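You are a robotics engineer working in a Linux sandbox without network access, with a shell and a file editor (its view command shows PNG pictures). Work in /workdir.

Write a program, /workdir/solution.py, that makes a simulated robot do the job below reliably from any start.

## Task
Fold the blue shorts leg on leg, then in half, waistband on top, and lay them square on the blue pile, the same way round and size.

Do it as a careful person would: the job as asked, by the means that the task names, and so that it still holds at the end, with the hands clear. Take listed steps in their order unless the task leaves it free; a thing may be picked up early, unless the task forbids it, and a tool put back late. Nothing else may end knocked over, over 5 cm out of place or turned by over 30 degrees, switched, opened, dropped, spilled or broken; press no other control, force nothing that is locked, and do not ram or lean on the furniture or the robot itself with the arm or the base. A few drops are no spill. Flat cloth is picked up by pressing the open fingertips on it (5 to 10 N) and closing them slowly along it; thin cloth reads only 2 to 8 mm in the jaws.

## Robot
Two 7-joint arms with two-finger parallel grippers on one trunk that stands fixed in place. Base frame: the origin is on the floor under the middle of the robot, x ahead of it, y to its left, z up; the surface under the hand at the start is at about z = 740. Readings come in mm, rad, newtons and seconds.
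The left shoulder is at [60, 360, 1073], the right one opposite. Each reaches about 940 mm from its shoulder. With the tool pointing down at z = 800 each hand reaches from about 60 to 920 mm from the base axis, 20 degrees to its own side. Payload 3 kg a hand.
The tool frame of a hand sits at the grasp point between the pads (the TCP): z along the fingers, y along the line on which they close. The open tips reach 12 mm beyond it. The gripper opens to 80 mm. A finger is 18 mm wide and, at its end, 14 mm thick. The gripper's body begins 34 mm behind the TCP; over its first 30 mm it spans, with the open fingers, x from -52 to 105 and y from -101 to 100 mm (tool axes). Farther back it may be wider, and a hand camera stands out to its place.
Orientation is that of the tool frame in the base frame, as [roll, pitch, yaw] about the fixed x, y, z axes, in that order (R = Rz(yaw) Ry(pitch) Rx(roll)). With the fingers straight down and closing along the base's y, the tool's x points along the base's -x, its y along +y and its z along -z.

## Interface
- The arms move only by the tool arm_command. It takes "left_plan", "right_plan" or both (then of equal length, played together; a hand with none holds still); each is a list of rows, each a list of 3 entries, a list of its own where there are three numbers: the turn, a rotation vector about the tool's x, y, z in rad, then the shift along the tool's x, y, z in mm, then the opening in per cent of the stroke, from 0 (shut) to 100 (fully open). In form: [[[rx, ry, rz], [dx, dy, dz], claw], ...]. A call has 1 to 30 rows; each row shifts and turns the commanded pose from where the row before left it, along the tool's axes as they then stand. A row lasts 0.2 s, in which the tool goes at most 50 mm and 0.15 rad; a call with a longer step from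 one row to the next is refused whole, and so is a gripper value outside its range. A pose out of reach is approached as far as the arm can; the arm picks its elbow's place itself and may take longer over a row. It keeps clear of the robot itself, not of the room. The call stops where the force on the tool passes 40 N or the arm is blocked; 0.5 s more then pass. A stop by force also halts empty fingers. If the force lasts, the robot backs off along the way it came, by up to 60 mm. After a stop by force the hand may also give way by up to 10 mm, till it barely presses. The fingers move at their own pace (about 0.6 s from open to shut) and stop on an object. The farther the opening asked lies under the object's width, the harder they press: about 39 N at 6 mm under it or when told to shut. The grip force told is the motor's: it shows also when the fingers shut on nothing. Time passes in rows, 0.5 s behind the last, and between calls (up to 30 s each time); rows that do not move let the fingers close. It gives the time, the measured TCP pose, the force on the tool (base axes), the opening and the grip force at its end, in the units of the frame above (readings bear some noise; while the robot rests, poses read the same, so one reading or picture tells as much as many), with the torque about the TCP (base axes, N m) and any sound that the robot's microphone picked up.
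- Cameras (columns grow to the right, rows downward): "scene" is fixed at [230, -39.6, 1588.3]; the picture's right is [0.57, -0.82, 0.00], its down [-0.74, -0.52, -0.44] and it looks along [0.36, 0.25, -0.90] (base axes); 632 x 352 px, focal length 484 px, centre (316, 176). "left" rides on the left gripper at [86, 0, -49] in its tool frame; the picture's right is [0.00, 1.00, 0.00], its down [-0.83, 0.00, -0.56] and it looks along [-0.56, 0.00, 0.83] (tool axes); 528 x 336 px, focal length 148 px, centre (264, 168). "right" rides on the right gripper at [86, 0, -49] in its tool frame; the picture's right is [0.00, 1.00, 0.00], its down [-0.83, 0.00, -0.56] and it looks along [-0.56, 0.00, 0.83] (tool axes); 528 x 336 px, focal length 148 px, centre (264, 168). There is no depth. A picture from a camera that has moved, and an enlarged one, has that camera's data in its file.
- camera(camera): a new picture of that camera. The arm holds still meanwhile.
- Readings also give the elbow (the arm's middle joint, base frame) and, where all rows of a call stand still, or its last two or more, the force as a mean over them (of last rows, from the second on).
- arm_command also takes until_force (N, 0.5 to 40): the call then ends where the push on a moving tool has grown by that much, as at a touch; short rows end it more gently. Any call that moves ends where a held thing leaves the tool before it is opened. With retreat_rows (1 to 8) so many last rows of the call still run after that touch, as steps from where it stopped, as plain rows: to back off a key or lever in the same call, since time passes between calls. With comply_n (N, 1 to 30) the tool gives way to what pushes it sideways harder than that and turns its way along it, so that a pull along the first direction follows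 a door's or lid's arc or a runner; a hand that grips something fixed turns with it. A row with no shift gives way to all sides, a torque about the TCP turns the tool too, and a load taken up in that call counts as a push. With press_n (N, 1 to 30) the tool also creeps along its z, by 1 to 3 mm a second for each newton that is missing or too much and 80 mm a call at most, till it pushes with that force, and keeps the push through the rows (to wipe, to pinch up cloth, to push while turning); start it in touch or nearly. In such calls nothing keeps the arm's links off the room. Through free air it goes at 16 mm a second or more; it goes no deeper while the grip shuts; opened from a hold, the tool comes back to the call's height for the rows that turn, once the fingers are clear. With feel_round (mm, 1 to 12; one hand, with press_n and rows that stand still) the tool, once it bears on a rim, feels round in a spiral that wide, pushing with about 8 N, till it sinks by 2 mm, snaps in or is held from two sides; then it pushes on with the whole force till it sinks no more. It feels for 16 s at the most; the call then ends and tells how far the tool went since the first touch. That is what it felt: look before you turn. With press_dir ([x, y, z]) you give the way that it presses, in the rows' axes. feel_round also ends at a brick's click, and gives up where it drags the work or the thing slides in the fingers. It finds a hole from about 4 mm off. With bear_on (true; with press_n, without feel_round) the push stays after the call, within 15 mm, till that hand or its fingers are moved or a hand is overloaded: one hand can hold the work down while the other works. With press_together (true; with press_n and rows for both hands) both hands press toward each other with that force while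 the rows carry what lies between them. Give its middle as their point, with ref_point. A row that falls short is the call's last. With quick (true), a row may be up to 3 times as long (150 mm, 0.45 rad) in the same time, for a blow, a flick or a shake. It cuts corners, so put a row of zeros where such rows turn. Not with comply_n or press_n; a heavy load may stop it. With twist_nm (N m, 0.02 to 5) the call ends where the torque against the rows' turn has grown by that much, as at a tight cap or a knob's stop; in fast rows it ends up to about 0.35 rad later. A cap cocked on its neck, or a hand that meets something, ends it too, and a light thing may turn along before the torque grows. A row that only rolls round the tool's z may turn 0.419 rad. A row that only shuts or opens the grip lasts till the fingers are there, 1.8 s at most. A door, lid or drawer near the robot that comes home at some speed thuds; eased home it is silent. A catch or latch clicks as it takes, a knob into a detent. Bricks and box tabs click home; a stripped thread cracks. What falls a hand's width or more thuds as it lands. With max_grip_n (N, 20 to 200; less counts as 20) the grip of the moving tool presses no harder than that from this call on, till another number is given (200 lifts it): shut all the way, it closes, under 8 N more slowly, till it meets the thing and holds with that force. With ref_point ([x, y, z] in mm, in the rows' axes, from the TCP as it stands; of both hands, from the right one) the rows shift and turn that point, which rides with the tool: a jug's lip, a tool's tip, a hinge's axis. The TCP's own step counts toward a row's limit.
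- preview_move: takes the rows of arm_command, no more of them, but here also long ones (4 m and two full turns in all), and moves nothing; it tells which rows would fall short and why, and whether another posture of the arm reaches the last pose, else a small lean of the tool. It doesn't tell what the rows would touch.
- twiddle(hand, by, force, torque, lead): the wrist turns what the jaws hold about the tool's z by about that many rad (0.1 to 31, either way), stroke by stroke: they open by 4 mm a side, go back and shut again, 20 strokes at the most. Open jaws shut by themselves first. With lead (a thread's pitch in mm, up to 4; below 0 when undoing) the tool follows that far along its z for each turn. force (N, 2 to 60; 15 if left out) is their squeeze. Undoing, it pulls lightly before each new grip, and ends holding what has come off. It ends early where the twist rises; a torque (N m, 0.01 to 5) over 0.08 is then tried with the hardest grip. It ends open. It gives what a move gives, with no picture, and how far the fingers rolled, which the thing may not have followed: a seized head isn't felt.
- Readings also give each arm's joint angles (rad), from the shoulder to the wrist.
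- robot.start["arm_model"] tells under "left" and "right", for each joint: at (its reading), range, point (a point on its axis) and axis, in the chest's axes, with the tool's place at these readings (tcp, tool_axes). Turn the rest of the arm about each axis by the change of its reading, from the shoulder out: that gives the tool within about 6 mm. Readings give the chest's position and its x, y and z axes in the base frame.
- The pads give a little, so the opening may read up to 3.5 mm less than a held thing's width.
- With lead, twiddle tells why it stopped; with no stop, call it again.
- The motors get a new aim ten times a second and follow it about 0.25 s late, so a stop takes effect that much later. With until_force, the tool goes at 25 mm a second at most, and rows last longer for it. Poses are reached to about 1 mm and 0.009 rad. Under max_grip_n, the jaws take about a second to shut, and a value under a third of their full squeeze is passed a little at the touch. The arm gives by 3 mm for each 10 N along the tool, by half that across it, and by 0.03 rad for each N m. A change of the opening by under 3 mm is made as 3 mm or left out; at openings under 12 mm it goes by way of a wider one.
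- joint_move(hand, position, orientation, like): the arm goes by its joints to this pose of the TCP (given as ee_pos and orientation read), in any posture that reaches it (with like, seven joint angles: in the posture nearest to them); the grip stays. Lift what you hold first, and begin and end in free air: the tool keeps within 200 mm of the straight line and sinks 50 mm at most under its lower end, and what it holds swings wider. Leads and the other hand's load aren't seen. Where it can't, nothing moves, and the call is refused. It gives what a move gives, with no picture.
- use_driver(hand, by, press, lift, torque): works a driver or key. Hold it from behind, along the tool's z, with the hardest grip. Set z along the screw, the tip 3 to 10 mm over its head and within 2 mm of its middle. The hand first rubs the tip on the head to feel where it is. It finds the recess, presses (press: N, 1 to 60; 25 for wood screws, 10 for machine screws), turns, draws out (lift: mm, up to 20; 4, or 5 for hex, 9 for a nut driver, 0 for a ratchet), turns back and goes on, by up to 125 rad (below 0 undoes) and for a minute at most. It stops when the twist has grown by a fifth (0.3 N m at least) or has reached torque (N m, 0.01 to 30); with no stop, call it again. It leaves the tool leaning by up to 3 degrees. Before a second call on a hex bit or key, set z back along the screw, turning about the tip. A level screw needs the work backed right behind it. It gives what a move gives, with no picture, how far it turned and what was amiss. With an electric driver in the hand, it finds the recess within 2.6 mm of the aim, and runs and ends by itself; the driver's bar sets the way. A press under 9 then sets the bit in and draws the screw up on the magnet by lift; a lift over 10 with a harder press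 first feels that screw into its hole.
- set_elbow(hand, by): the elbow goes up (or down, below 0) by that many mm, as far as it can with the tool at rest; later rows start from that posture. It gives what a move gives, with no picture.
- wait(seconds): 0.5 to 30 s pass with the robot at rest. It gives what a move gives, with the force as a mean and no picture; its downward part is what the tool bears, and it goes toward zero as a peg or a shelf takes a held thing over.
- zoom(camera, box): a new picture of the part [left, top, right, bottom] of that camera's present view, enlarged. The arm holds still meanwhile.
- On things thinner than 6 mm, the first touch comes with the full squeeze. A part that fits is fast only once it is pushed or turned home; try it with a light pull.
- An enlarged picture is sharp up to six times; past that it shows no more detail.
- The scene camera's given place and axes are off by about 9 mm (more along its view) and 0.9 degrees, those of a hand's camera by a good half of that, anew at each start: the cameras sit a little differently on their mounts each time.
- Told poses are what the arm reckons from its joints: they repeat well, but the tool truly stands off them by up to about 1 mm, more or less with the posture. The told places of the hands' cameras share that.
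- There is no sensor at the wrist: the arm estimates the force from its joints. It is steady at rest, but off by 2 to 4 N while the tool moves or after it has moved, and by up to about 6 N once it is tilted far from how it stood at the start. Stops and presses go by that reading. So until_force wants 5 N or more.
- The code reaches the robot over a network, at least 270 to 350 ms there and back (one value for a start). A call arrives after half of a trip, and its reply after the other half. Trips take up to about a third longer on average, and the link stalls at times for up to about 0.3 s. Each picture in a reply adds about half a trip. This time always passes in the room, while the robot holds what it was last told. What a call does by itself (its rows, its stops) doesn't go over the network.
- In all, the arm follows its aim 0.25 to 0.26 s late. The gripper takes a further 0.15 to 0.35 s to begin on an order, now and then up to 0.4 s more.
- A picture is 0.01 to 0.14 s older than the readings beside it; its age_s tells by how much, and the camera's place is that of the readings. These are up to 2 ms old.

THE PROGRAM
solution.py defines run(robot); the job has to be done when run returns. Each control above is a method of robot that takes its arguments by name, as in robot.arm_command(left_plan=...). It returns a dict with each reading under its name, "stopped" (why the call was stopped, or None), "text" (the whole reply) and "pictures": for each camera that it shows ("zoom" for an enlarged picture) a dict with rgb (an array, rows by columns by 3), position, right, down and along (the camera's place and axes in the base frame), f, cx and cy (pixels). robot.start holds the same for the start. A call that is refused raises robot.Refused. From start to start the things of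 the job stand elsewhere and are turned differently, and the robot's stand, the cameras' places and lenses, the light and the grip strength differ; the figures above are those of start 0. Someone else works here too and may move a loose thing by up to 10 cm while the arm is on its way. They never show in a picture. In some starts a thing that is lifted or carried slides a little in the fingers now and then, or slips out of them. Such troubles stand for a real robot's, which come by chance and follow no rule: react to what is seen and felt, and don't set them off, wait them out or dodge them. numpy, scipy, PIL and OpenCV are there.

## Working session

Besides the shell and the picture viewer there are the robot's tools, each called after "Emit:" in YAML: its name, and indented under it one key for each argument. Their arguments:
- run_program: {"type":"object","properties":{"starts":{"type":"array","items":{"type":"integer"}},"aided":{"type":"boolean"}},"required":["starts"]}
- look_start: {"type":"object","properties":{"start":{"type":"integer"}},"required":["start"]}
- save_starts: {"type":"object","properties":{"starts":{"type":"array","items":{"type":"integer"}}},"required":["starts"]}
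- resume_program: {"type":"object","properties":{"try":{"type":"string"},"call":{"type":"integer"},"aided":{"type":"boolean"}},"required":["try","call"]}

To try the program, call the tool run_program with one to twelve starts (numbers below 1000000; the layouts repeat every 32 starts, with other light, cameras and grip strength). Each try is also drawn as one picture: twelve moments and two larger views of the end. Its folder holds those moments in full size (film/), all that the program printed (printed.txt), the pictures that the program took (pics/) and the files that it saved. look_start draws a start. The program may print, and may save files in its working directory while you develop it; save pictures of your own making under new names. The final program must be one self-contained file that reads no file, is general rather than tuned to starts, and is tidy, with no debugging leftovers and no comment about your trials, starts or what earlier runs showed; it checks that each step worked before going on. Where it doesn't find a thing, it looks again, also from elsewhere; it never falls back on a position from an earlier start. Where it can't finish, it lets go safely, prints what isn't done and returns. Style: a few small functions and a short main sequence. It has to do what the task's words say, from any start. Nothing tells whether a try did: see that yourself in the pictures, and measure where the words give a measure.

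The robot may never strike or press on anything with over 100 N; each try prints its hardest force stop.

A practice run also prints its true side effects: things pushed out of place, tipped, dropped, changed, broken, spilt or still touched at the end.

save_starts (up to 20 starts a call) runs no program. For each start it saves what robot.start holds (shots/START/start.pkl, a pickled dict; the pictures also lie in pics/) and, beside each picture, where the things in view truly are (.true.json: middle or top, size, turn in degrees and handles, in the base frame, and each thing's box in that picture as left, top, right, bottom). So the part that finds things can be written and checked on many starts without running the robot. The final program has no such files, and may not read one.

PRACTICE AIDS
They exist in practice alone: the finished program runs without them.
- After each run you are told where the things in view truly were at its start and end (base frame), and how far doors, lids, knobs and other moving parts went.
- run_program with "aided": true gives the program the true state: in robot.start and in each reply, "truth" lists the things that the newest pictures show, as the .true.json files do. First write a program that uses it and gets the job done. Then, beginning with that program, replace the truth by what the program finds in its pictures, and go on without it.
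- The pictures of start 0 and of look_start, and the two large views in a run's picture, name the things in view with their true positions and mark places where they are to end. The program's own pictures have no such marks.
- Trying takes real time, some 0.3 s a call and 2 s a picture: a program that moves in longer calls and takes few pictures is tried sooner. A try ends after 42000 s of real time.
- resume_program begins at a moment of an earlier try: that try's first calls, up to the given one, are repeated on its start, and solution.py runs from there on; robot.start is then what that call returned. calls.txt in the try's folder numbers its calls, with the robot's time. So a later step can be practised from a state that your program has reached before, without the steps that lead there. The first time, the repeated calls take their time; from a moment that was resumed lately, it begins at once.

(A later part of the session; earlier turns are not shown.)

View /workdir/dev/m0.png

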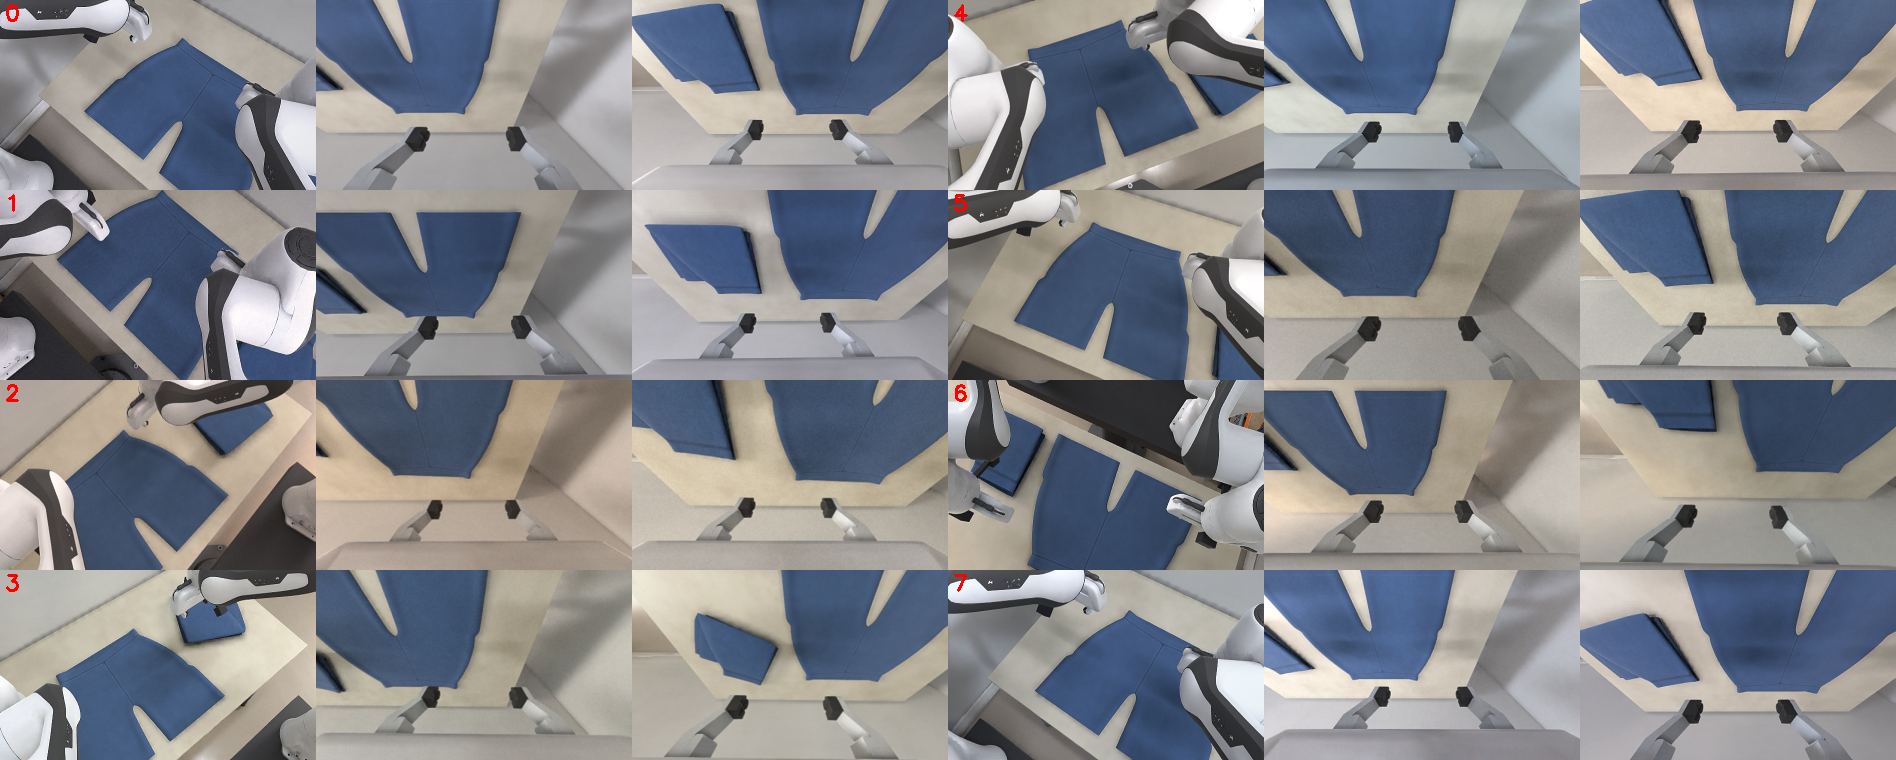

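View /workdir/dev/m1.png

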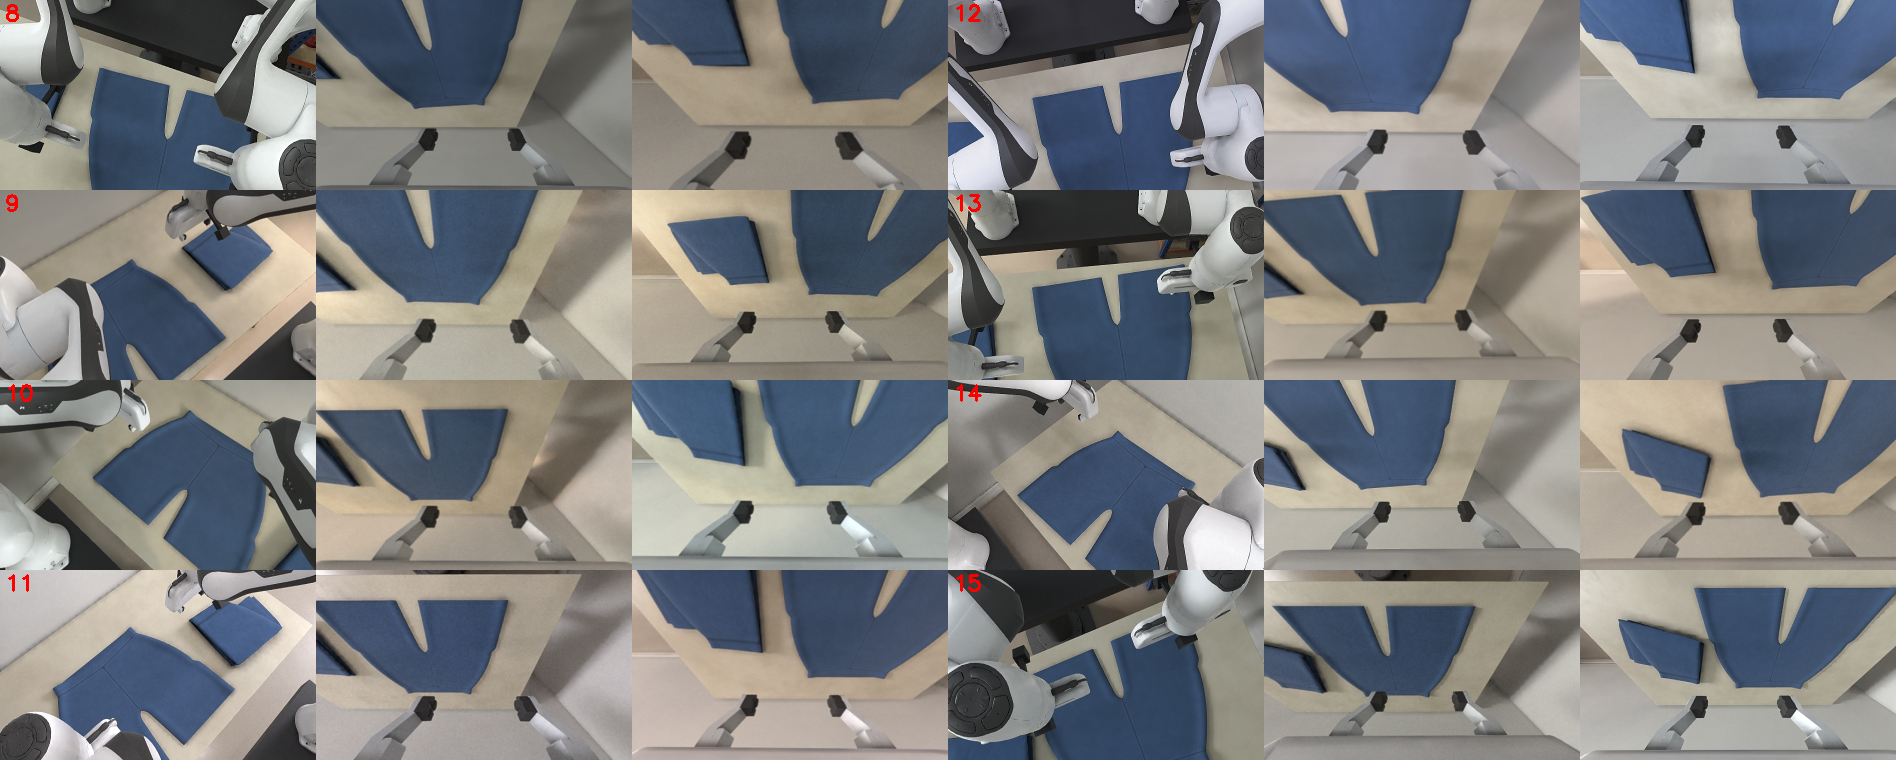

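View /workdir/dev/m2.png

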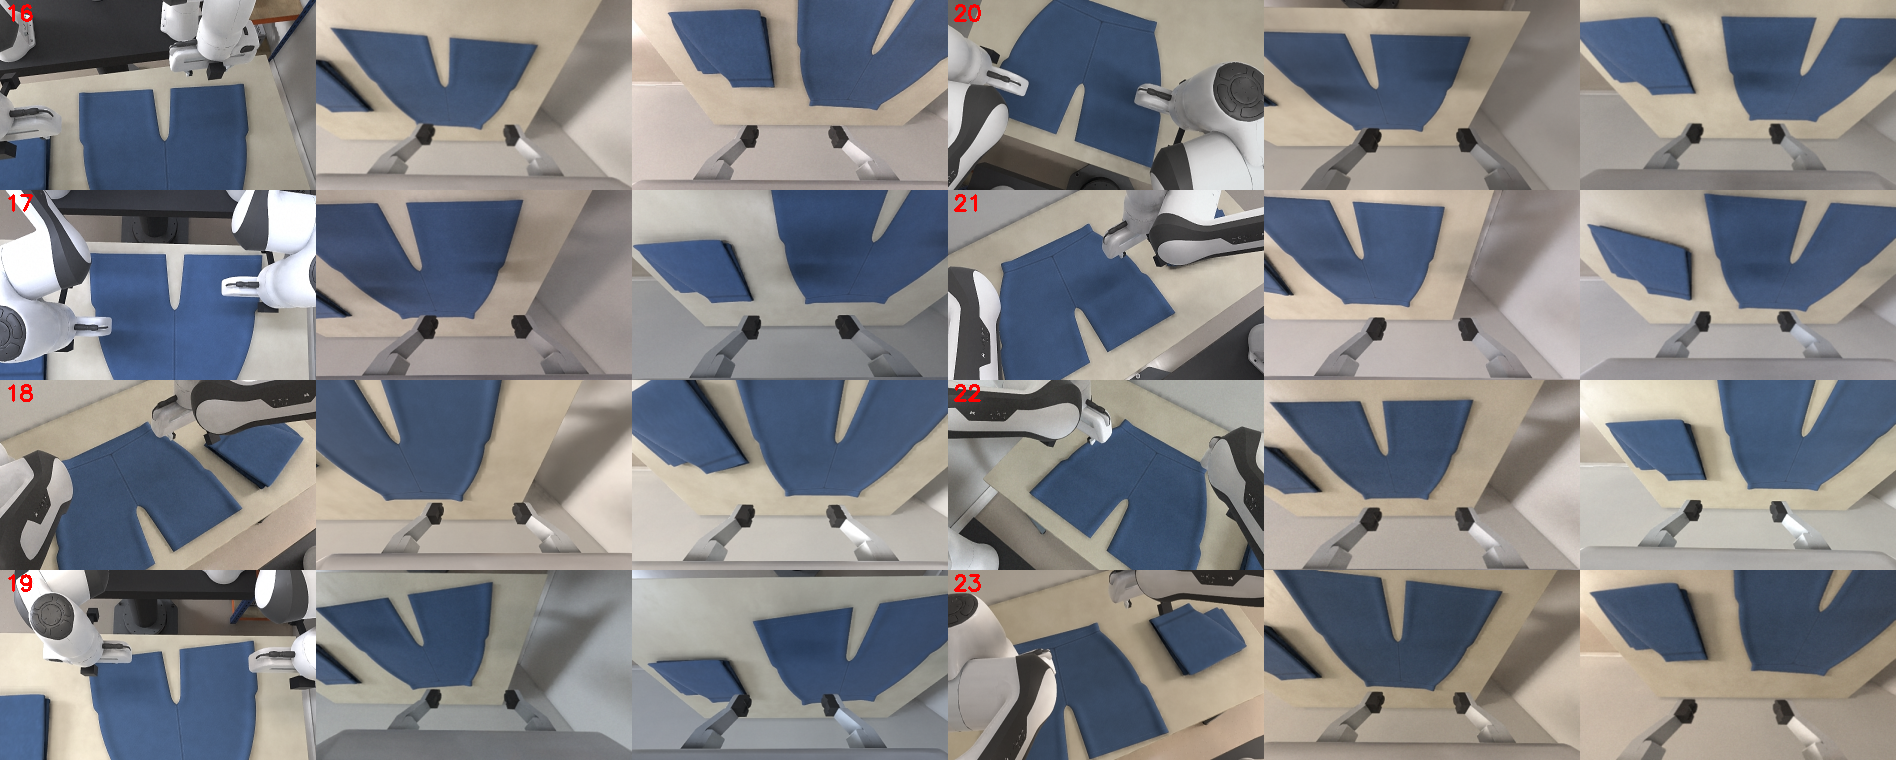

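View /workdir/dev/m3.png

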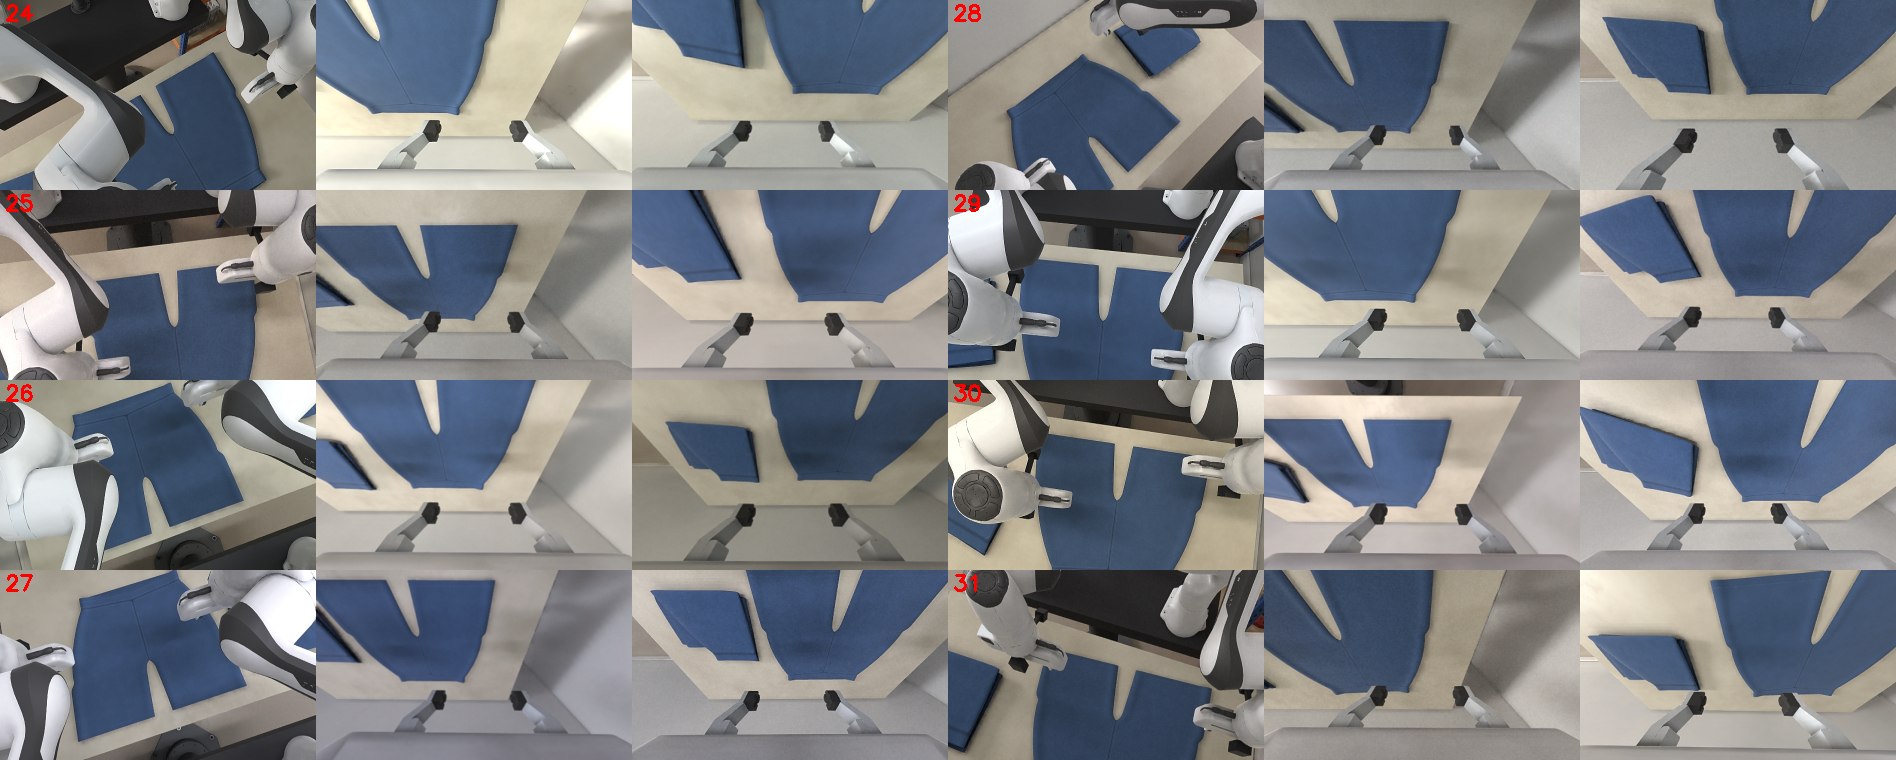

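```bash
cd /workdir; cat > dev/lib.py <<'E'
import numpy as np, cv2, pickle, time
from scipy.spatial.transform import Rotation as Rot
HANDS=('left','right')
def down(yaw=0.0, tilt=(0,0,0)):
    """tool pointing down, yaw in deg about base z; tilt = rotvec (deg) in base axes applied afterwards"""
    return Rot.from_rotvec(np.radians(tilt))*Rot.from_euler('z',yaw,degrees=True)*Rot.from_euler('xyz',[np.pi,0,np.pi])
class Arms:
    def __init__(s,robot):
        s.r=robot; s.last=robot.start
        s.grip={h:(100.0 if robot.start[h+'_grip_width']>40 else 0.0) for h in HANDS}
    def pose(s,h):
        return np.array(s.last[h+'_ee_pos'],float), Rot.from_euler('xyz',s.last[h+'_orientation'])
    def rows(s,h,poses):
        p,R=s.pose(h); out=[]
        for q,Q,g in poses:
            out.append([(R.inv()*Q).as_rotvec().tolist(), R.inv().apply(np.array(q)-p).tolist(), float(g)])
            p,R=np.array(q,float),Q
        return out
    def play(s,paths,**kw):
        n=len(next(iter(paths.values())))
        for i in range(0,n,30):
            s.last=s.r.arm_command(**{h+'_plan':s.rows(h,P[i:i+30]) for h,P in paths.items()},**kw)
            for h,P in paths.items(): s.grip[h]=P[i:i+30][-1][2]
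            if s.last['stopped']:
                print('STOP',s.last['stopped']); break
        return s.last
    def move(s,step=40,turn=0.12,hold=0,**t):
        kw={k:t.pop(k) for k in list(t) if k not in HANDS}
        n=1; G={}
        for h,v in t.items():
            p,R=s.pose(h); q=np.array(v[0],float); Q=v[1] if len(v)>1 and v[1] is not None else R
            g=v[2] if len(v)>2 else s.grip[h]
            rv=(R.inv()*Q).as_rotvec()
            G[h]=(p,R,q,rv,g)
            n=max(n,int(np.ceil(np.linalg.norm(q-p)/step)),int(np.ceil(np.linalg.norm(rv)/turn)))
        paths={h:[(p+(q-p)*min(1,k/n),R*Rot.from_rotvec(rv*min(1,k/n)),g) for k in range(1,n+1+hold)] for h,(p,R,q,rv,g) in G.items()}
        return s.play(paths,**kw)
    def say(s,tag):
        L=s.last
        print(tag,'t',L['clock'],*[f"| {h[0]} {L[h+'_ee_pos']} {L[h+'_orientation']} F{L[h+'_wrist_force']} w{L[h+'_grip_width']} g{L[h+'_grip_force']}" for h in HANDS])
def project(pic,P):
    d=np.atleast_2d(P)-pic['position']; z=d@pic['along']
    return np.stack([pic['cx']+pic['f']*(d@pic['right'])/z,pic['cy']+pic['f']*(d@pic['down'])/z],-1),z
def ortho(pic,z=745,x=(200,950),y=(-750,650),res=1.0):
    X,Y=np.meshgrid(np.arange(x[1],x[0],-res),np.arange(y[1],y[0],-res),indexing='ij')
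    uv,d=project(pic,np.stack([X.ravel(),Y.ravel(),np.full(X.size,z)],-1))
    uv[d<=0]=-10
    uv=(uv-0.5).reshape(*X.shape,2).astype(np.float32)
    return cv2.remap(pic['rgb'],uv[...,0],uv[...,1],cv2.INTER_LINEAR)
E
cat > dev/e1.py <<'E'
def run(robot):
    A=Arms(robot); P={}
    t0=time.time()
    A.move(left=([560,330,1150],down(0,(0,25,0))),right=([480,-460,1050],down(0,(0,30,0))))
    A.say('look'); print(A.last['text']); print(list(A.last['pictures'])); print(time.time()-t0)
    P['r']=robot.camera(camera='right')['pictures']['right']
    z=robot.zoom(camera='right',box=[164,80,364,250]); print(z['text']); P['rz']=z['pictures']['zoom']; print(P['rz']['rgb'].shape,P['rz']['f'])
    P['l']=robot.camera(camera='left')['pictures']['left']
    z=robot.zoom(camera='left',box=[0,0,528,336]); print(z['text']); P['lz']=z['pictures']['zoom']; print(P['lz']['rgb'].shape,P['lz']['f'])
    A.move(right=([520,-700,860],down(90,(0,0,0))))
    A.say('side')
    P['r2']=robot.camera(camera='right')['pictures']['right']
    P['r2z']=robot.zoom(camera='right',box=[100,40,428,250])['pictures']['zoom']
    A.move(right=([520,-460,950],down(0)))
    A.move(right=([520,-230,860],down(-90,(0,0,0))))
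    A.say('side')
    P['r3']=robot.camera(camera='right')['pictures']['right']
    P['r3z']=robot.zoom(camera='right',box=[100,40,428,250])['pictures']['zoom']
    pickle.dump(P,open('P.pkl','wb'))
E
cat dev/lib.py dev/e1.py > solution.py
```

```text
(no output)
```

Emit:
run_program:
  starts: [0]
  aided: true

```text
start 0: the program ran to its end; ended at 18 s after 12 calls; force stops 0; side effects: none; picture: runs/004_start0/film.png
truly, at the start (base frame, mm): blue shorts middle [578.0, 70.0, 743.0], its own corners (two of the hem, then the upper outer ends) [[340.0, 387.0, 746.0], [340.0, -247.0, 746.0], [820.0, -128.0, 747.0], [819.0, 265.0, 751.0]], the middle of its top edge [820.0, 70.0, 742.0], 100% lying open; folded blue shorts middle [525.0, -464.0, 764.0], turned -83.0 degrees; folded blue shorts middle [518.0, -462.0, 748.0], turned -86.0 degrees
truly, at the end (base frame, mm): blue shorts middle [578.0, 70.0, 743.0], its own corners (two of the hem, then the upper outer ends) [[340.0, 387.0, 746.0], [340.0, -247.0, 746.0], [820.0, -128.0, 747.0], [819.0, 265.0, 751.0]], the middle of its top edge [820.0, 70.0, 742.0], 100% lying open; folded blue shorts middle [525.0, -464.0, 764.0], turned -83.0 degrees; folded blue shorts middle [518.0, -462.0, 748.0], turned -86.0 degrees
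look t 2.5 | l [559.8, 329.5, 1150.5] [3.141, -0.44, 3.14] F[-1.1, 3.2, 0.6] w79.9 g0.0 | r [479.1, -460.6, 1049.9] [3.142, -0.523, -3.142] F[-0.4, 0.5, 2.1] w79.9 g0.2
clock: 2.5
left_ee_pos: [559.8, 329.5, 1150.5]
left_orientation: [3.141, -0.44, 3.14]
left_wrist_force: [-1.1, 3.2, 0.6]
left_ft_torque: [-0.3, -0.14, 0.23]
left_grip_width: 79.9
left_grip_force: 0.0
left_joint angles: [0.012, 0.11, 0.04, 1.681, 0.017, 1.792, 0.052]
left_elbow: [177.0, 355.0, 1377.8]
right_ee_pos: [479.1, -460.6, 1049.9]
right_orientation: [3.142, -0.523, -3.142]
right_wrist_force: [-0.4, 0.5, 2.1]
right_ft_torque: [-0.1, -0.22, -0.03]
right_grip_width: 79.9
right_grip_force: 0.2
right_joint angles: [0.026, -0.005, -0.216, 2.089, -0.094, 1.573, -0.164]
right_elbow: [140.0, -375.8, 1389.2]
left joints allow a turn about the tool's z of: [3.665, -1.92]
right joints allow a turn about the tool's z of: [2.094, -3.316]
chest position: [-0.0, 0.1, 1072.9]
chest axes: [[1.0, -0.0002, 0.0002], [0.0002, 1.0, -0.0001], [-0.0002, 0.0001, 1.0]]
[]
5.944705963134766
1.98 times; it has an f, cx and cy of its own
(336, 528, 3) 292.5
1.00 times; it has an f, cx and cy of its own
(336, 528, 3) 148.0
side t 8.3 | l [560.3, 329.4, 1150.3] [3.141, -0.44, 3.14] F[-0.1, 1.3, -0.6] w79.9 g0.1 | r [520.7, -700.2, 859.9] [3.14, 0.005, -1.569] F[-0.5, -0.6, 1.1] w79.9 g0.0
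side t 16.6 | l [560.4, 329.1, 1150.3] [3.141, -0.44, 3.14] F[-2.4, 3.2, 0.4] w79.9 g0.1 | r [520.2, -229.0, 861.0] [-3.14, -0.002, 1.566] F[-0.6, -0.8, 2.0] w79.9 g0.1
```

```bash
cd /workdir; ls -R runs/004_start0; cat runs/004_start0/calls.txt; cat > dev/v1.py <<'E'
import sys; sys.path.insert(0,'dev')
from lib import *
P=pickle.load(open('runs/004_start0/P.pkl','rb'))
im=np.vstack([np.hstack([P['r']['rgb'],P['rz']['rgb'],P['l']['rgb']]),np.hstack([P['r2z']['rgb'],P['r3z']['rgb'],P['r3']['rgb']])])
cv2.imwrite('dev/a.png',im[:,:,::-1])
o=ortho(P['rz'],770,(330,730),(-680,-250),0.5)
cv2.imwrite('dev/b.png',o[:,:,::-1])
E
python3 dev/v1.py
```

```text
runs/004_start0:
P.pkl
calls.txt
film
film.png
pics
printed.txt
solution.py

runs/004_start0/film:
00_0s.png
01_0s.png
02_8s.png
03_8s.png
04_8s.png
05_8s.png
06_17s.png
07_17s.png
08_17s.png
09_17s.png
10_18s.png
11_18s.png

runs/004_start0/pics:
000_left.json
000_left.png
000_right.json
000_right.png
000_scene.json
000_scene.png
002_right.json
002_right.png
003_zoom.json
003_zoom.png
004_left.json
004_left.png
005_zoom.json
005_zoom.png
008_right.json
008_right.png
009_zoom.json
009_zoom.png
013_right.json
013_right.png
014_zoom.json
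014_zoom.png
1 2.5 s arm_command
2 2.9 s camera
3 3.4 s zoom
4 4.0 s camera
5 4.5 s zoom
6 8.3 s arm_command
7 8.7 s camera
8 9.2 s zoom
9 12.9 s arm_command
10 16.6 s arm_command
11 16.9 s camera
12 17.4 s zoom
```

View /workdir/runs/004_start0/film.png

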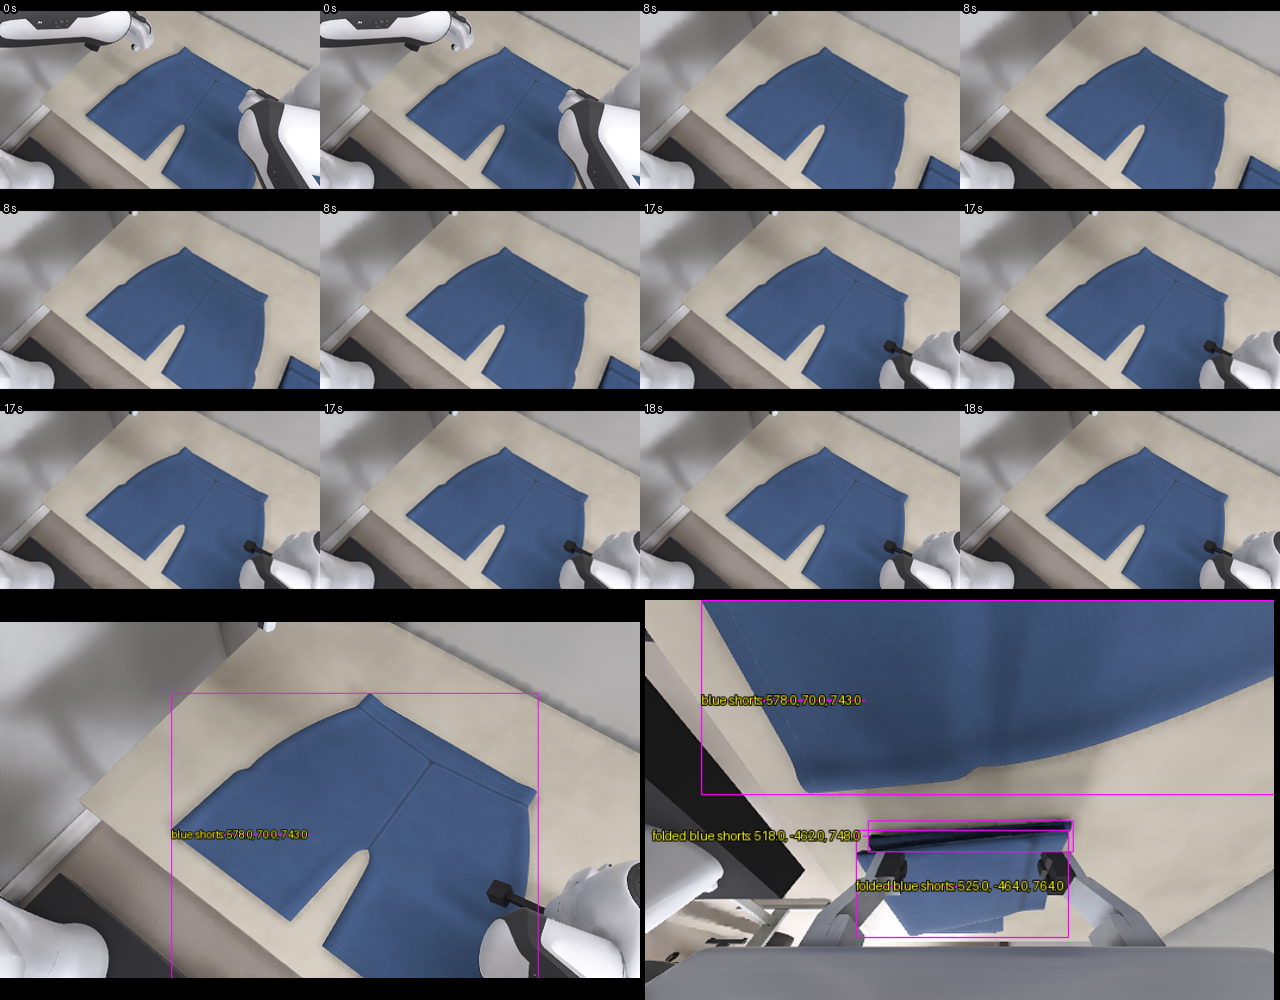

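View /workdir/dev/a.png

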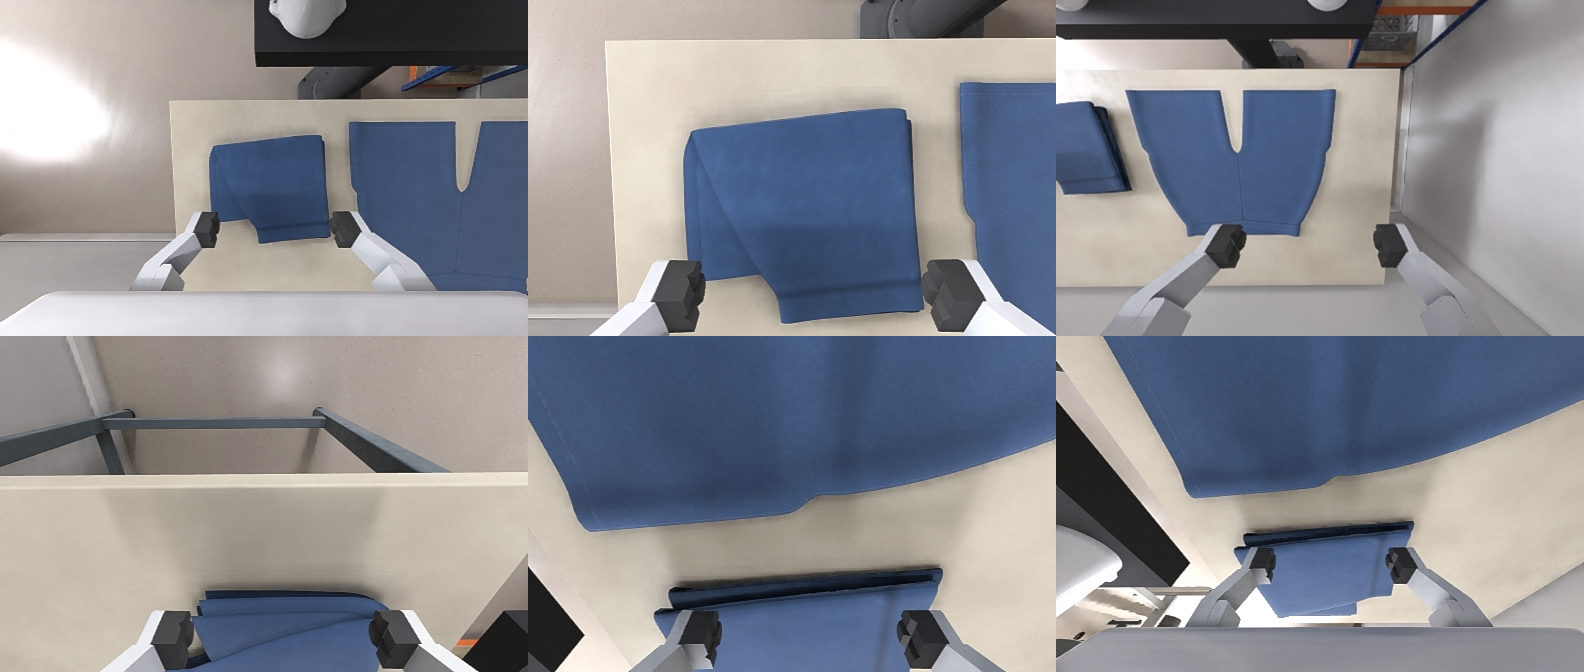

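View /workdir/dev/b.png

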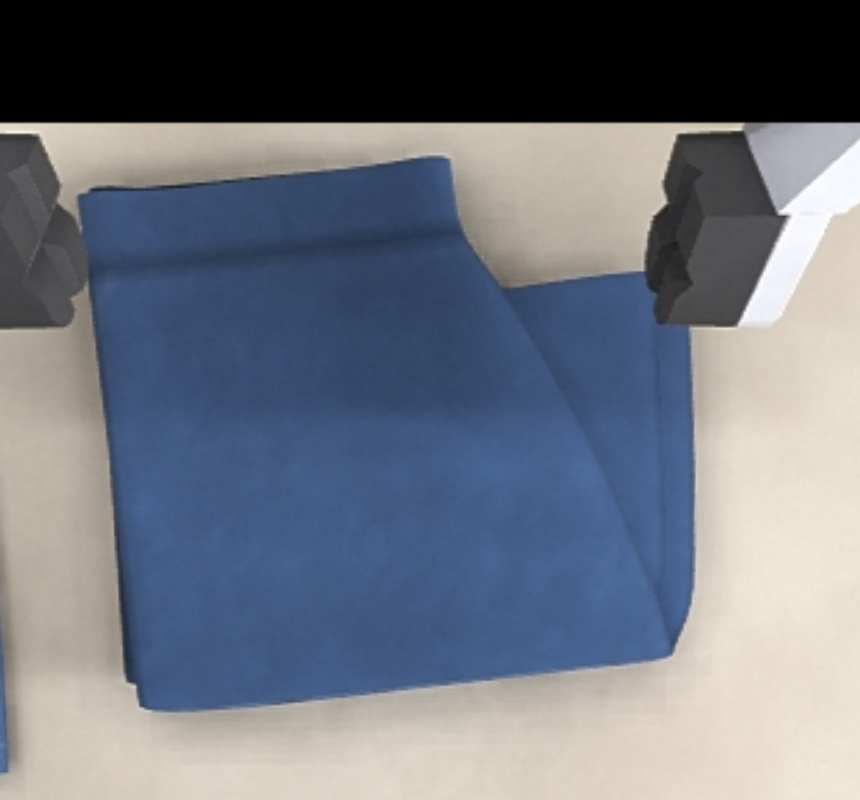

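```bash
cd /workdir; cat >> dev/lib.py <<'E'
def pinch(A,hands,force=7,n=12,end=0):
    g0={h:A.grip[h] for h in hands}
    z=[0,0,0]
    plans={h+'_plan':[[z,z,g0[h]]]*4+[[z,z,g0[h]+(end-g0[h])*k/n] for k in range(1,n+1)]+[[z,z,end]]*2 for h in hands}
    A.last=A.r.arm_command(press_n=force,**plans)
    for h in hands: A.grip[h]=end
def snap(A,cam='scene'):
    r=A.r.camera(camera=cam)
    for t in r.get('truth',[]):
        if t['name']=='blue shorts': print('   truth',{k:v for k,v in t.items() if k not in('box','name','corners')})
    return r['pictures'][cam]
E
cat > dev/e2.py <<'E'
def run(robot):
    A=Arms(robot); P={}
    t0=time.time()
    A.move(left=([375,350,790],down(0),60),right=([450,-50,900],down(-90,(20,0,0))))
    A.say('above')
    A.move(left=([375,350,745],down(0)),step=4,until_force=6); A.say('touch'); print(A.last['text'])
    snap(A,'left')
    pinch(A,['left']); A.say('pinched'); print(A.last['text'])
    snap(A,'left');snap(A,'scene')
    print(time.time()-t0)
    A.move(left=([375,340,810],down(0)),step=15); A.say('lift')
    snap(A,'left');snap(A,'scene');snap(A,'right')
    A.move(left=([375,250,920],down(0)),step=20); A.say('lift')
    snap(A,'left');snap(A,'scene');snap(A,'right')
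    print(time.time()-t0)
    A.move(right=([500,-450,1000],down(0)))
    A.move(left=([375,70,980],down(0)),step=20); A.say('lift')
    snap(A,'scene')
    A.move(left=([375,-100,900],down(0)),step=20); A.say('lift')
    snap(A,'scene')
    A.move(left=([375,-200,770],down(0)),step=20); A.say('lift')
    snap(A,'scene')
    A.move(left=([375,-200,770],down(0),60),hold=3); A.say('open')
    A.move(left=([375,-200,900],down(0),60)); A.move(left=([400,400,1050],down(0),60))
    snap(A,'scene')
    print(time.time()-t0)
E
cat dev/lib.py dev/e2.py > solution.py
cat > dev/mont.py <<'E'
import sys,glob,cv2,numpy as np,os
d=sys.argv[1]; pat=sys.argv[2] if len(sys.argv)>2 else '*'; cols=int(sys.argv[3]) if len(sys.argv)>3 else 3
fs=[f for f in sorted(glob.glob(f'{d}/pics/{pat}.png')) if not os.path.basename(f).startswith('000')]
if len(sys.argv)>4: fs=fs[slice(*[int(a) if a else None for a in sys.argv[4].split(':')])]
W=1600//cols; H=int(W*0.6)
ims=[]
for f in fs:
    im=cv2.resize(cv2.imread(f),(W,H),interpolation=cv2.INTER_AREA); cv2.putText(im,os.path.basename(f)[:-4],(4,16),0,0.55,(0,0,255),2); ims.append(im)
while len(ims)%cols: ims.append(np.zeros((H,W,3),np.uint8))
cv2.imwrite('dev/a.png',np.vstack([np.hstack(ims[i:i+cols]) for i in range(0,len(ims),cols)]))
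E
```

```text
(no output)
```

Emit:
run_program:
  starts: [0]
  aided: true

```text
start 0: the program ran to its end; ended at 42 s after 25 calls; force stops 0; side effects: none; picture: runs/005_start0/film.png
truly, at the start (base frame, mm): blue shorts middle [578.0, 70.0, 743.0], its own corners (two of the hem, then the upper outer ends) [[340.0, 387.0, 746.0], [340.0, -247.0, 746.0], [820.0, -128.0, 747.0], [819.0, 265.0, 751.0]], the middle of its top edge [820.0, 70.0, 742.0], 100% lying open; folded blue shorts middle [525.0, -464.0, 764.0], turned -83.0 degrees; folded blue shorts middle [518.0, -462.0, 748.0], turned -86.0 degrees
truly, at the end (base frame, mm): blue shorts middle [533.0, -44.0, 747.0], its own corners (two of the hem, then the upper outer ends) [[342.0, -176.0, 758.0], [350.0, -284.0, 742.0], [802.0, -85.0, 745.0], [596.0, 166.0, 748.0]], the middle of its top edge [753.0, 108.0, 746.0], 57% lying open; folded blue shorts middle [525.0, -464.0, 764.0], turned -83.0 degrees; folded blue shorts middle [518.0, -462.0, 748.0], turned -86.0 degrees
8.0, -116.0, 745.0], [806.0, 279.0, 749.0]], 'lies_open': 0.99, 'neck': [808.0, 83.0, 742.0]}
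lift t 18.7 | l [375.3, 249.4, 920.6] [3.14, -0.003, 3.141] F[-1.7, 1.3, 0.7] w3.6 g39.1 | r [449.9, -50.6, 899.8] [3.138, -0.349, 1.574] F[-1.4, 0.0, 1.3] w79.9 g0.0
   truth {'centre': [559.0, 74.0, 761.0], 'top_z': 933.0, 'own_corners': [[346.0, 265.0, 900.0], [341.0, -245.0, 742.0], [812.0, -97.0, 745.0], [776.0, 296.0, 750.0]], 'lies_open': 0.91, 'neck': [796.0, 101.0, 742.0]}
   truth {'centre': [559.0, 74.0, 761.0], 'top_z': 933.0, 'own_corners': [[346.0, 265.0, 900.0], [341.0, -245.0, 742.0], [812.0, -97.0, 745.0], [776.0, 296.0, 750.0]], 'lies_open': 0.91, 'neck': [796.0, 101.0, 742.0]}
   truth {'centre': [559.0, 74.0, 761.0], 'top_z': 933.0, 'own_corners': [[346.0, 265.0, 900.0], [341.0, -245.0, 742.0], [812.0, -97.0, 745.0], [776.0, 296.0, 750.0]], 'lies_open': 0.91, 'neck': [796.0, 101.0, 742.0]}
193.1932635307312
lift t 26.7 | l [376.0, 69.3, 979.6] [3.141, 0.005, -3.14] F[-0.2, 2.2, 0.6] w3.6 g39.0 | r [500.1, -450.1, 1000.0] [-3.141, 0.0, -3.138] F[-0.9, -1.0, 0.8] w79.9 g0.1
   truth {'centre': [547.0, 30.0, 774.0], 'top_z': 993.0, 'own_corners': [[346.0, 82.0, 957.0], [342.0, -246.0, 742.0], [809.0, -87.0, 745.0], [659.0, 255.0, 748.0]], 'lies_open': 0.68, 'neck': [781.0, 111.0, 742.0]}
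lift t 30.0 | l [375.8, -99.1, 900.7] [-3.14, -0.002, -3.138] F[-2.0, 2.5, 1.4] w3.6 g38.7 | r [500.1, -450.1, 1000.0] [-3.141, 0.0, -3.138] F[-1.3, 0.4, 0.9] w79.9 g0.2
   truth {'centre': [545.0, -14.0, 760.0], 'top_z': 913.0, 'own_corners': [[346.0, -84.0, 880.0], [343.0, -250.0, 742.0], [809.0, -87.0, 745.0], [630.0, 192.0, 748.0]], 'lies_open': 0.58, 'neck': [779.0, 110.0, 746.0]}
lift t 33.1 | l [375.5, -200.6, 770.2] [-3.14, 0.0, -3.138] F[0.0, 3.6, 3.3] w3.6 g39.0 | r [500.0, -450.0, 1000.1] [-3.141, 0.0, -3.138] F[-0.3, 0.3, 0.9] w79.9 g0.0
   truth {'centre': [532.0, -45.0, 747.0], 'top_z': 783.0, 'own_corners': [[345.0, -185.0, 756.0], [350.0, -284.0, 742.0], [802.0, -85.0, 745.0], [595.0, 166.0, 748.0]], 'lies_open': 0.57, 'neck': [753.0, 108.0, 747.0]}
open t 35.7 | l [374.5, -199.6, 770.3] [-3.141, 0.0, 3.135] F[-3.0, -0.1, 0.3] w48.2 g0.1 | r [500.1, -450.1, 1000.0] [-3.141, 0.0, -3.138] F[0.0, 0.5, 1.0] w79.9 g0.0
   truth {'centre': [533.0, -44.0, 747.0], 'top_z': 781.0, 'own_corners': [[342.0, -176.0, 758.0], [350.0, -284.0, 742.0], [802.0, -85.0, 745.0], [596.0, 166.0, 748.0]], 'lies_open': 0.57, 'neck': [753.0, 108.0, 746.0]}
446.9086685180664
```

```bash
cd /workdir; cat runs/005_start0/printed.txt | cut -c1-260 | head -70; python3 dev/mont.py runs/005_start0 '*' 3
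```

```text
above t 3.5 | l [375.3, 349.6, 790.2] [-3.142, 0.0, -3.142] F[-0.9, 1.6, 1.7] w47.9 g0.0 | r [449.5, -50.6, 899.7] [3.138, -0.349, 1.571] F[-1.6, -0.8, -0.1] w79.9 g0.0
STOP stopped in row 11 (left hand): the force on the tool changed by as much as was asked; the commanded pose now lies on the row's line, as far along as the tool got
touch t 6.6 | l [375.7, 349.9, 755.3] [-3.14, 0.0, -3.14] F[-0.6, 0.7, 1.3] w47.9 g0.1 | r [449.6, -50.7, 899.9] [3.138, -0.349, 1.574] F[-1.7, -0.6, 1.1] w79.9 g0.0
clock: 6.6
left_ee_pos: [375.7, 349.9, 755.3]
left_orientation: [-3.14, 0.0, -3.14]
left_wrist_force: [-0.6, 0.7, 1.3]
left_ft_torque: [-0.04, -0.16, -0.1]
left_grip_width: 47.9
left_grip_force: 0.1
left_joint angles: [0.023, 0.298, -0.002, 2.911, -0.037, -0.066, 0.059]
left_elbow: [232.1, 356.0, 1350.9]
right_ee_pos: [449.6, -50.7, 899.9]
right_orientation: [3.138, -0.349, 1.574]
right_wrist_force: [-1.7, -0.6, 1.1]
right_ft_torque: [0.09, -0.06, 0.04]
right_grip_width: 79.9
right_grip_force: 0.0
right_joint angles: [0.442, 0.101, 0.222, 2.501, 0.681, 0.405, 1.614]
right_elbow: [154.0, -296.2, 1379.0]
left joints allow a turn about the tool's z of: [4.712, -2.967]
chest position: [-0.2, 0.0, 1072.9]
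chest axes: [[1.0, 0.0, 0.0003], [0.0, 1.0, 0.0], [-0.0003, 0.0, 1.0]]
stopped in row 11 (left hand): the force on the tool changed by as much as was asked; the commanded pose now lies on the row's line, as far along as the tool got
   truth {'centre': [578.0, 70.0, 742.0], 'top_z': 757.0, 'own_corners': [[340.0, 388.0, 743.0], [340.0, -247.0, 745.0], [820.0, -129.0, 746.0], [819.0, 265.0, 750.0]], 'lies_open': 1.0, 'neck': [820.0, 70.0, 742.0]}
pinched t 12.2 | l [375.8, 349.8, 755.8] [-3.14, 0.004, 3.138] F[-2.2, 1.0, 7.3] w4.0 g38.9 | r [449.8, -50.7, 899.9] [3.138, -0.349, 1.574] F[-1.4, -0.3, 0.7] w79.9 g0.0
clock: 12.2
left_ee_pos: [375.8, 349.8, 755.8]
left_orientation: [-3.14, 0.004, 3.138]
left_wrist_force: [-2.2, 1.0, 7.3]
left_mean force: [0.07, 0.65, 7.35]
left_ft_torque: [-0.09, -0.27, 0.04]
left_grip_width: 4.0
left_grip_force: 38.9
left_joint angles: [0.023, 0.297, -0.002, 2.913, -0.038, -0.073, 0.056]
left_elbow: [230.9, 355.9, 1351.1]
right_ee_pos: [449.8, -50.7, 899.9]
right_orientation: [3.138, -0.349, 1.574]
right_wrist_force: [-1.4, -0.3, 0.7]
right_mean force: [-0.98, -0.45, 0.6]
right_ft_torque: [-0.01, -0.05, 0.04]
right_grip_width: 79.9
right_grip_force: 0.0
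right_joint angles: [0.442, 0.101, 0.222, 2.501, 0.681, 0.405, 1.614]
right_elbow: [153.1, -295.9, 1379.0]
left joints allow a turn about the tool's z of: [4.712, -2.967]
chest position: [-0.0, 0.0, 1072.9]
chest axes: [[1.0, 0.0, 0.0001], [0.0, 1.0, 0.0], [-0.0001, 0.0, 1.0]]
   truth {'centre': [569.0, 82.0, 743.0], 'top_z': 769.0, 'own_corners': [[346.0, 370.0, 747.0], [344.0, -244.0, 745.0], [808.0, -116.0, 745.0], [807.0, 277.0, 749.0]], 'lies_open': 0.99, 'neck': [808.0, 83.0, 742.0]}
   truth {'centre': [569.0, 82.0, 743.0], 'top_z': 769.0, 'own_corners': [[346.0, 370.0, 747.0], [344.0, -244.0, 745.0], [808.0, -116.0, 745.0], [807.0, 277.0, 749.0]], 'lies_open': 0.99, 'neck': [808.0, 83.0, 742.0]}
93.94660115242004
lift t 14.8 | l [374.9, 340.0, 807.8] [-3.141, -0.007, 3.14] F[-0.3, 0.5, 0.4] w3.6 g38.6 | r [450.0, -50.6, 899.8] [3.138, -0.349, 1.574] F[-1.3, 0.0, 1.3] w79.9 g0.1
   truth {'centre': [569.0, 82.0, 746.0], 'top_z': 822.0, 'own_corners': [[345.0, 355.0, 787.0], [344.0, -244.0, 745.0], [808.0, -116.0, 745.0], [806.0, 279.0, 749.0]], 'lies_open': 0.99, 'neck': [808.0, 83.0, 742.0]}
   truth {'centre': [569.0, 81.0, 746.0], 'top_z': 822.0, 'own_corners': [[345.0, 355.0, 787.0], [344.0, -244.0, 745.0], [808.0, -116.0, 745.0], [806.0, 279.0, 749.0]], 'lies_open': 0.99, 'neck': [808.0, 83.0, 742.0]}
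   truth {'centre': [569.0, 81.0, 746.0], 'top_z': 822.0, 'own_corners': [[345.0, 355.0, 787.0], [344.0, -244.0, 745.0], [808.0, -116.0, 745.0], [806.0, 279.0, 749.0]], 'lies_open': 0.99, 'neck': [808.0, 83.0, 742.0]}
lift t 18.7 | l [375.3, 249.4, 920.6] [3.14, -0.003, 3.141] F[-1.7, 1.3, 0.7] w3.6 g39.1 | r [449.9, -50.6, 899.8] [3.138, -0.349, 1.574] F[-1.4, 0.0, 1.3] w79.9 g0.0
   truth {'centre': [559.0, 74.0, 761.0], 'top_z': 933.0, 'own_corners': [[346.0, 265.0, 900.0], [341.0, -245.0, 742.0], [812.0, -97.0, 745.0], [776.0, 296.0, 750.0]], 'lies_open': 0.91, 'neck': [796.0, 101.0, 742.0]}
   truth {'centre': [559.0, 74.0, 761.0], 'top_z': 933.0, 'own_corners': [[346.0, 265.0, 900.0], [341.0, -245.0, 742.0], [812.0, -97.0, 745.0], [776.0, 296.0, 750.0]], 'lies_open': 0.91, 'neck': [796.0, 101.0, 742.0]}
   truth {'centre': [559.0, 74.0, 761.0], 'top_z': 933.0, 'own_corners': [[346.0, 265.0, 900.0], [341.0, -245.0, 742.0], [812.0, -97.0, 745.0], [776.0, 296.0, 750.0]], 'lies_open': 0.91, 'neck': [796.0, 101.0, 742.0]}
193.1932635307312
lift t 26.7 | l [376.0, 69.3, 979.6] [3.141, 0.005, -3.14] F[-0.2, 2.2, 0.6] w3.6 g39.0 | r [500.1, -450.1, 1000.0] [-3.141, 0.0, -3.138] F[-0.9, -1.0, 0.8] w79.9 g0.1
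   truth {'centre': [547.0, 30.0, 774.0], 'top_z': 993.0, 'own_corners': [[346.0, 82.0, 957.0], [342.0, -246.0, 742.0], [809.0, -87.0, 745.0], [659.0, 255.0, 748.0]], 'lies_open': 0.68, 'neck': [781.0, 111.0, 742.0]}
lift t 30.0 | l [375.8, -99.1, 900.7] [-3.14, -0.002, -3.138] F[-2.0, 2.5, 1.4] w3.6 g38.7 | r [500.1, -450.1, 1000.0] [-3.141, 0.0, -3.138] F[-1.3, 0.4, 0.9] w79.9 g0.2
   truth {'centre': [545.0, -14.0, 760.0], 'top_z': 913.0, 'own_corners': [[346.0, -84.0, 880.0], [343.0, -250.0, 742.0], [809.0, -87.0, 745.0], [630.0, 192.0, 748.0]], 'lies_open': 0.58, 'neck': [779.0, 110.0, 746.0]}
lift t 33.1 | l [375.5, -200.6, 770.2] [-3.14, 0.0, -3.138] F[0.0, 3.6, 3.3] w3.6 g39.0 | r [500.0, -450.0, 1000.1] [-3.141, 0.0, -3.138] F[-0.3, 0.3, 0.9] w79.9 g0.0
   truth {'centre': [532.0, -45.0, 747.0], 'top_z': 783.0, 'own_corners': [[345.0, -185.0, 756.0], [350.0, -284.0, 742.0], [802.0, -85.0, 745.0], [595.0, 166.0, 748.0]], 'lies_open': 0.57, 'neck': [753.0, 108.0, 747.0]}
open t 35.7 | l [374.5, -199.6, 770.3] [-3.141, 0.0, 3.135] F[-3.0, -0.1, 0.3] w48.2 g0.1 | r [500.1, -450.1, 1000.0] [-3.141, 0.0, -3.138] F[0.0, 0.5, 1.0] w79.9 g0.0
   truth {'centre': [533.0, -44.0, 747.0], 'top_z': 781.0, 'own_corners': [[342.0, -176.0, 758.0], [350.0, -284.0, 742.0], [802.0, -85.0, 745.0], [596.0, 166.0, 748.0]], 'lies_open': 0.57, 'neck': [753.0, 108.0, 746.0]}
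446.9086685180664
```

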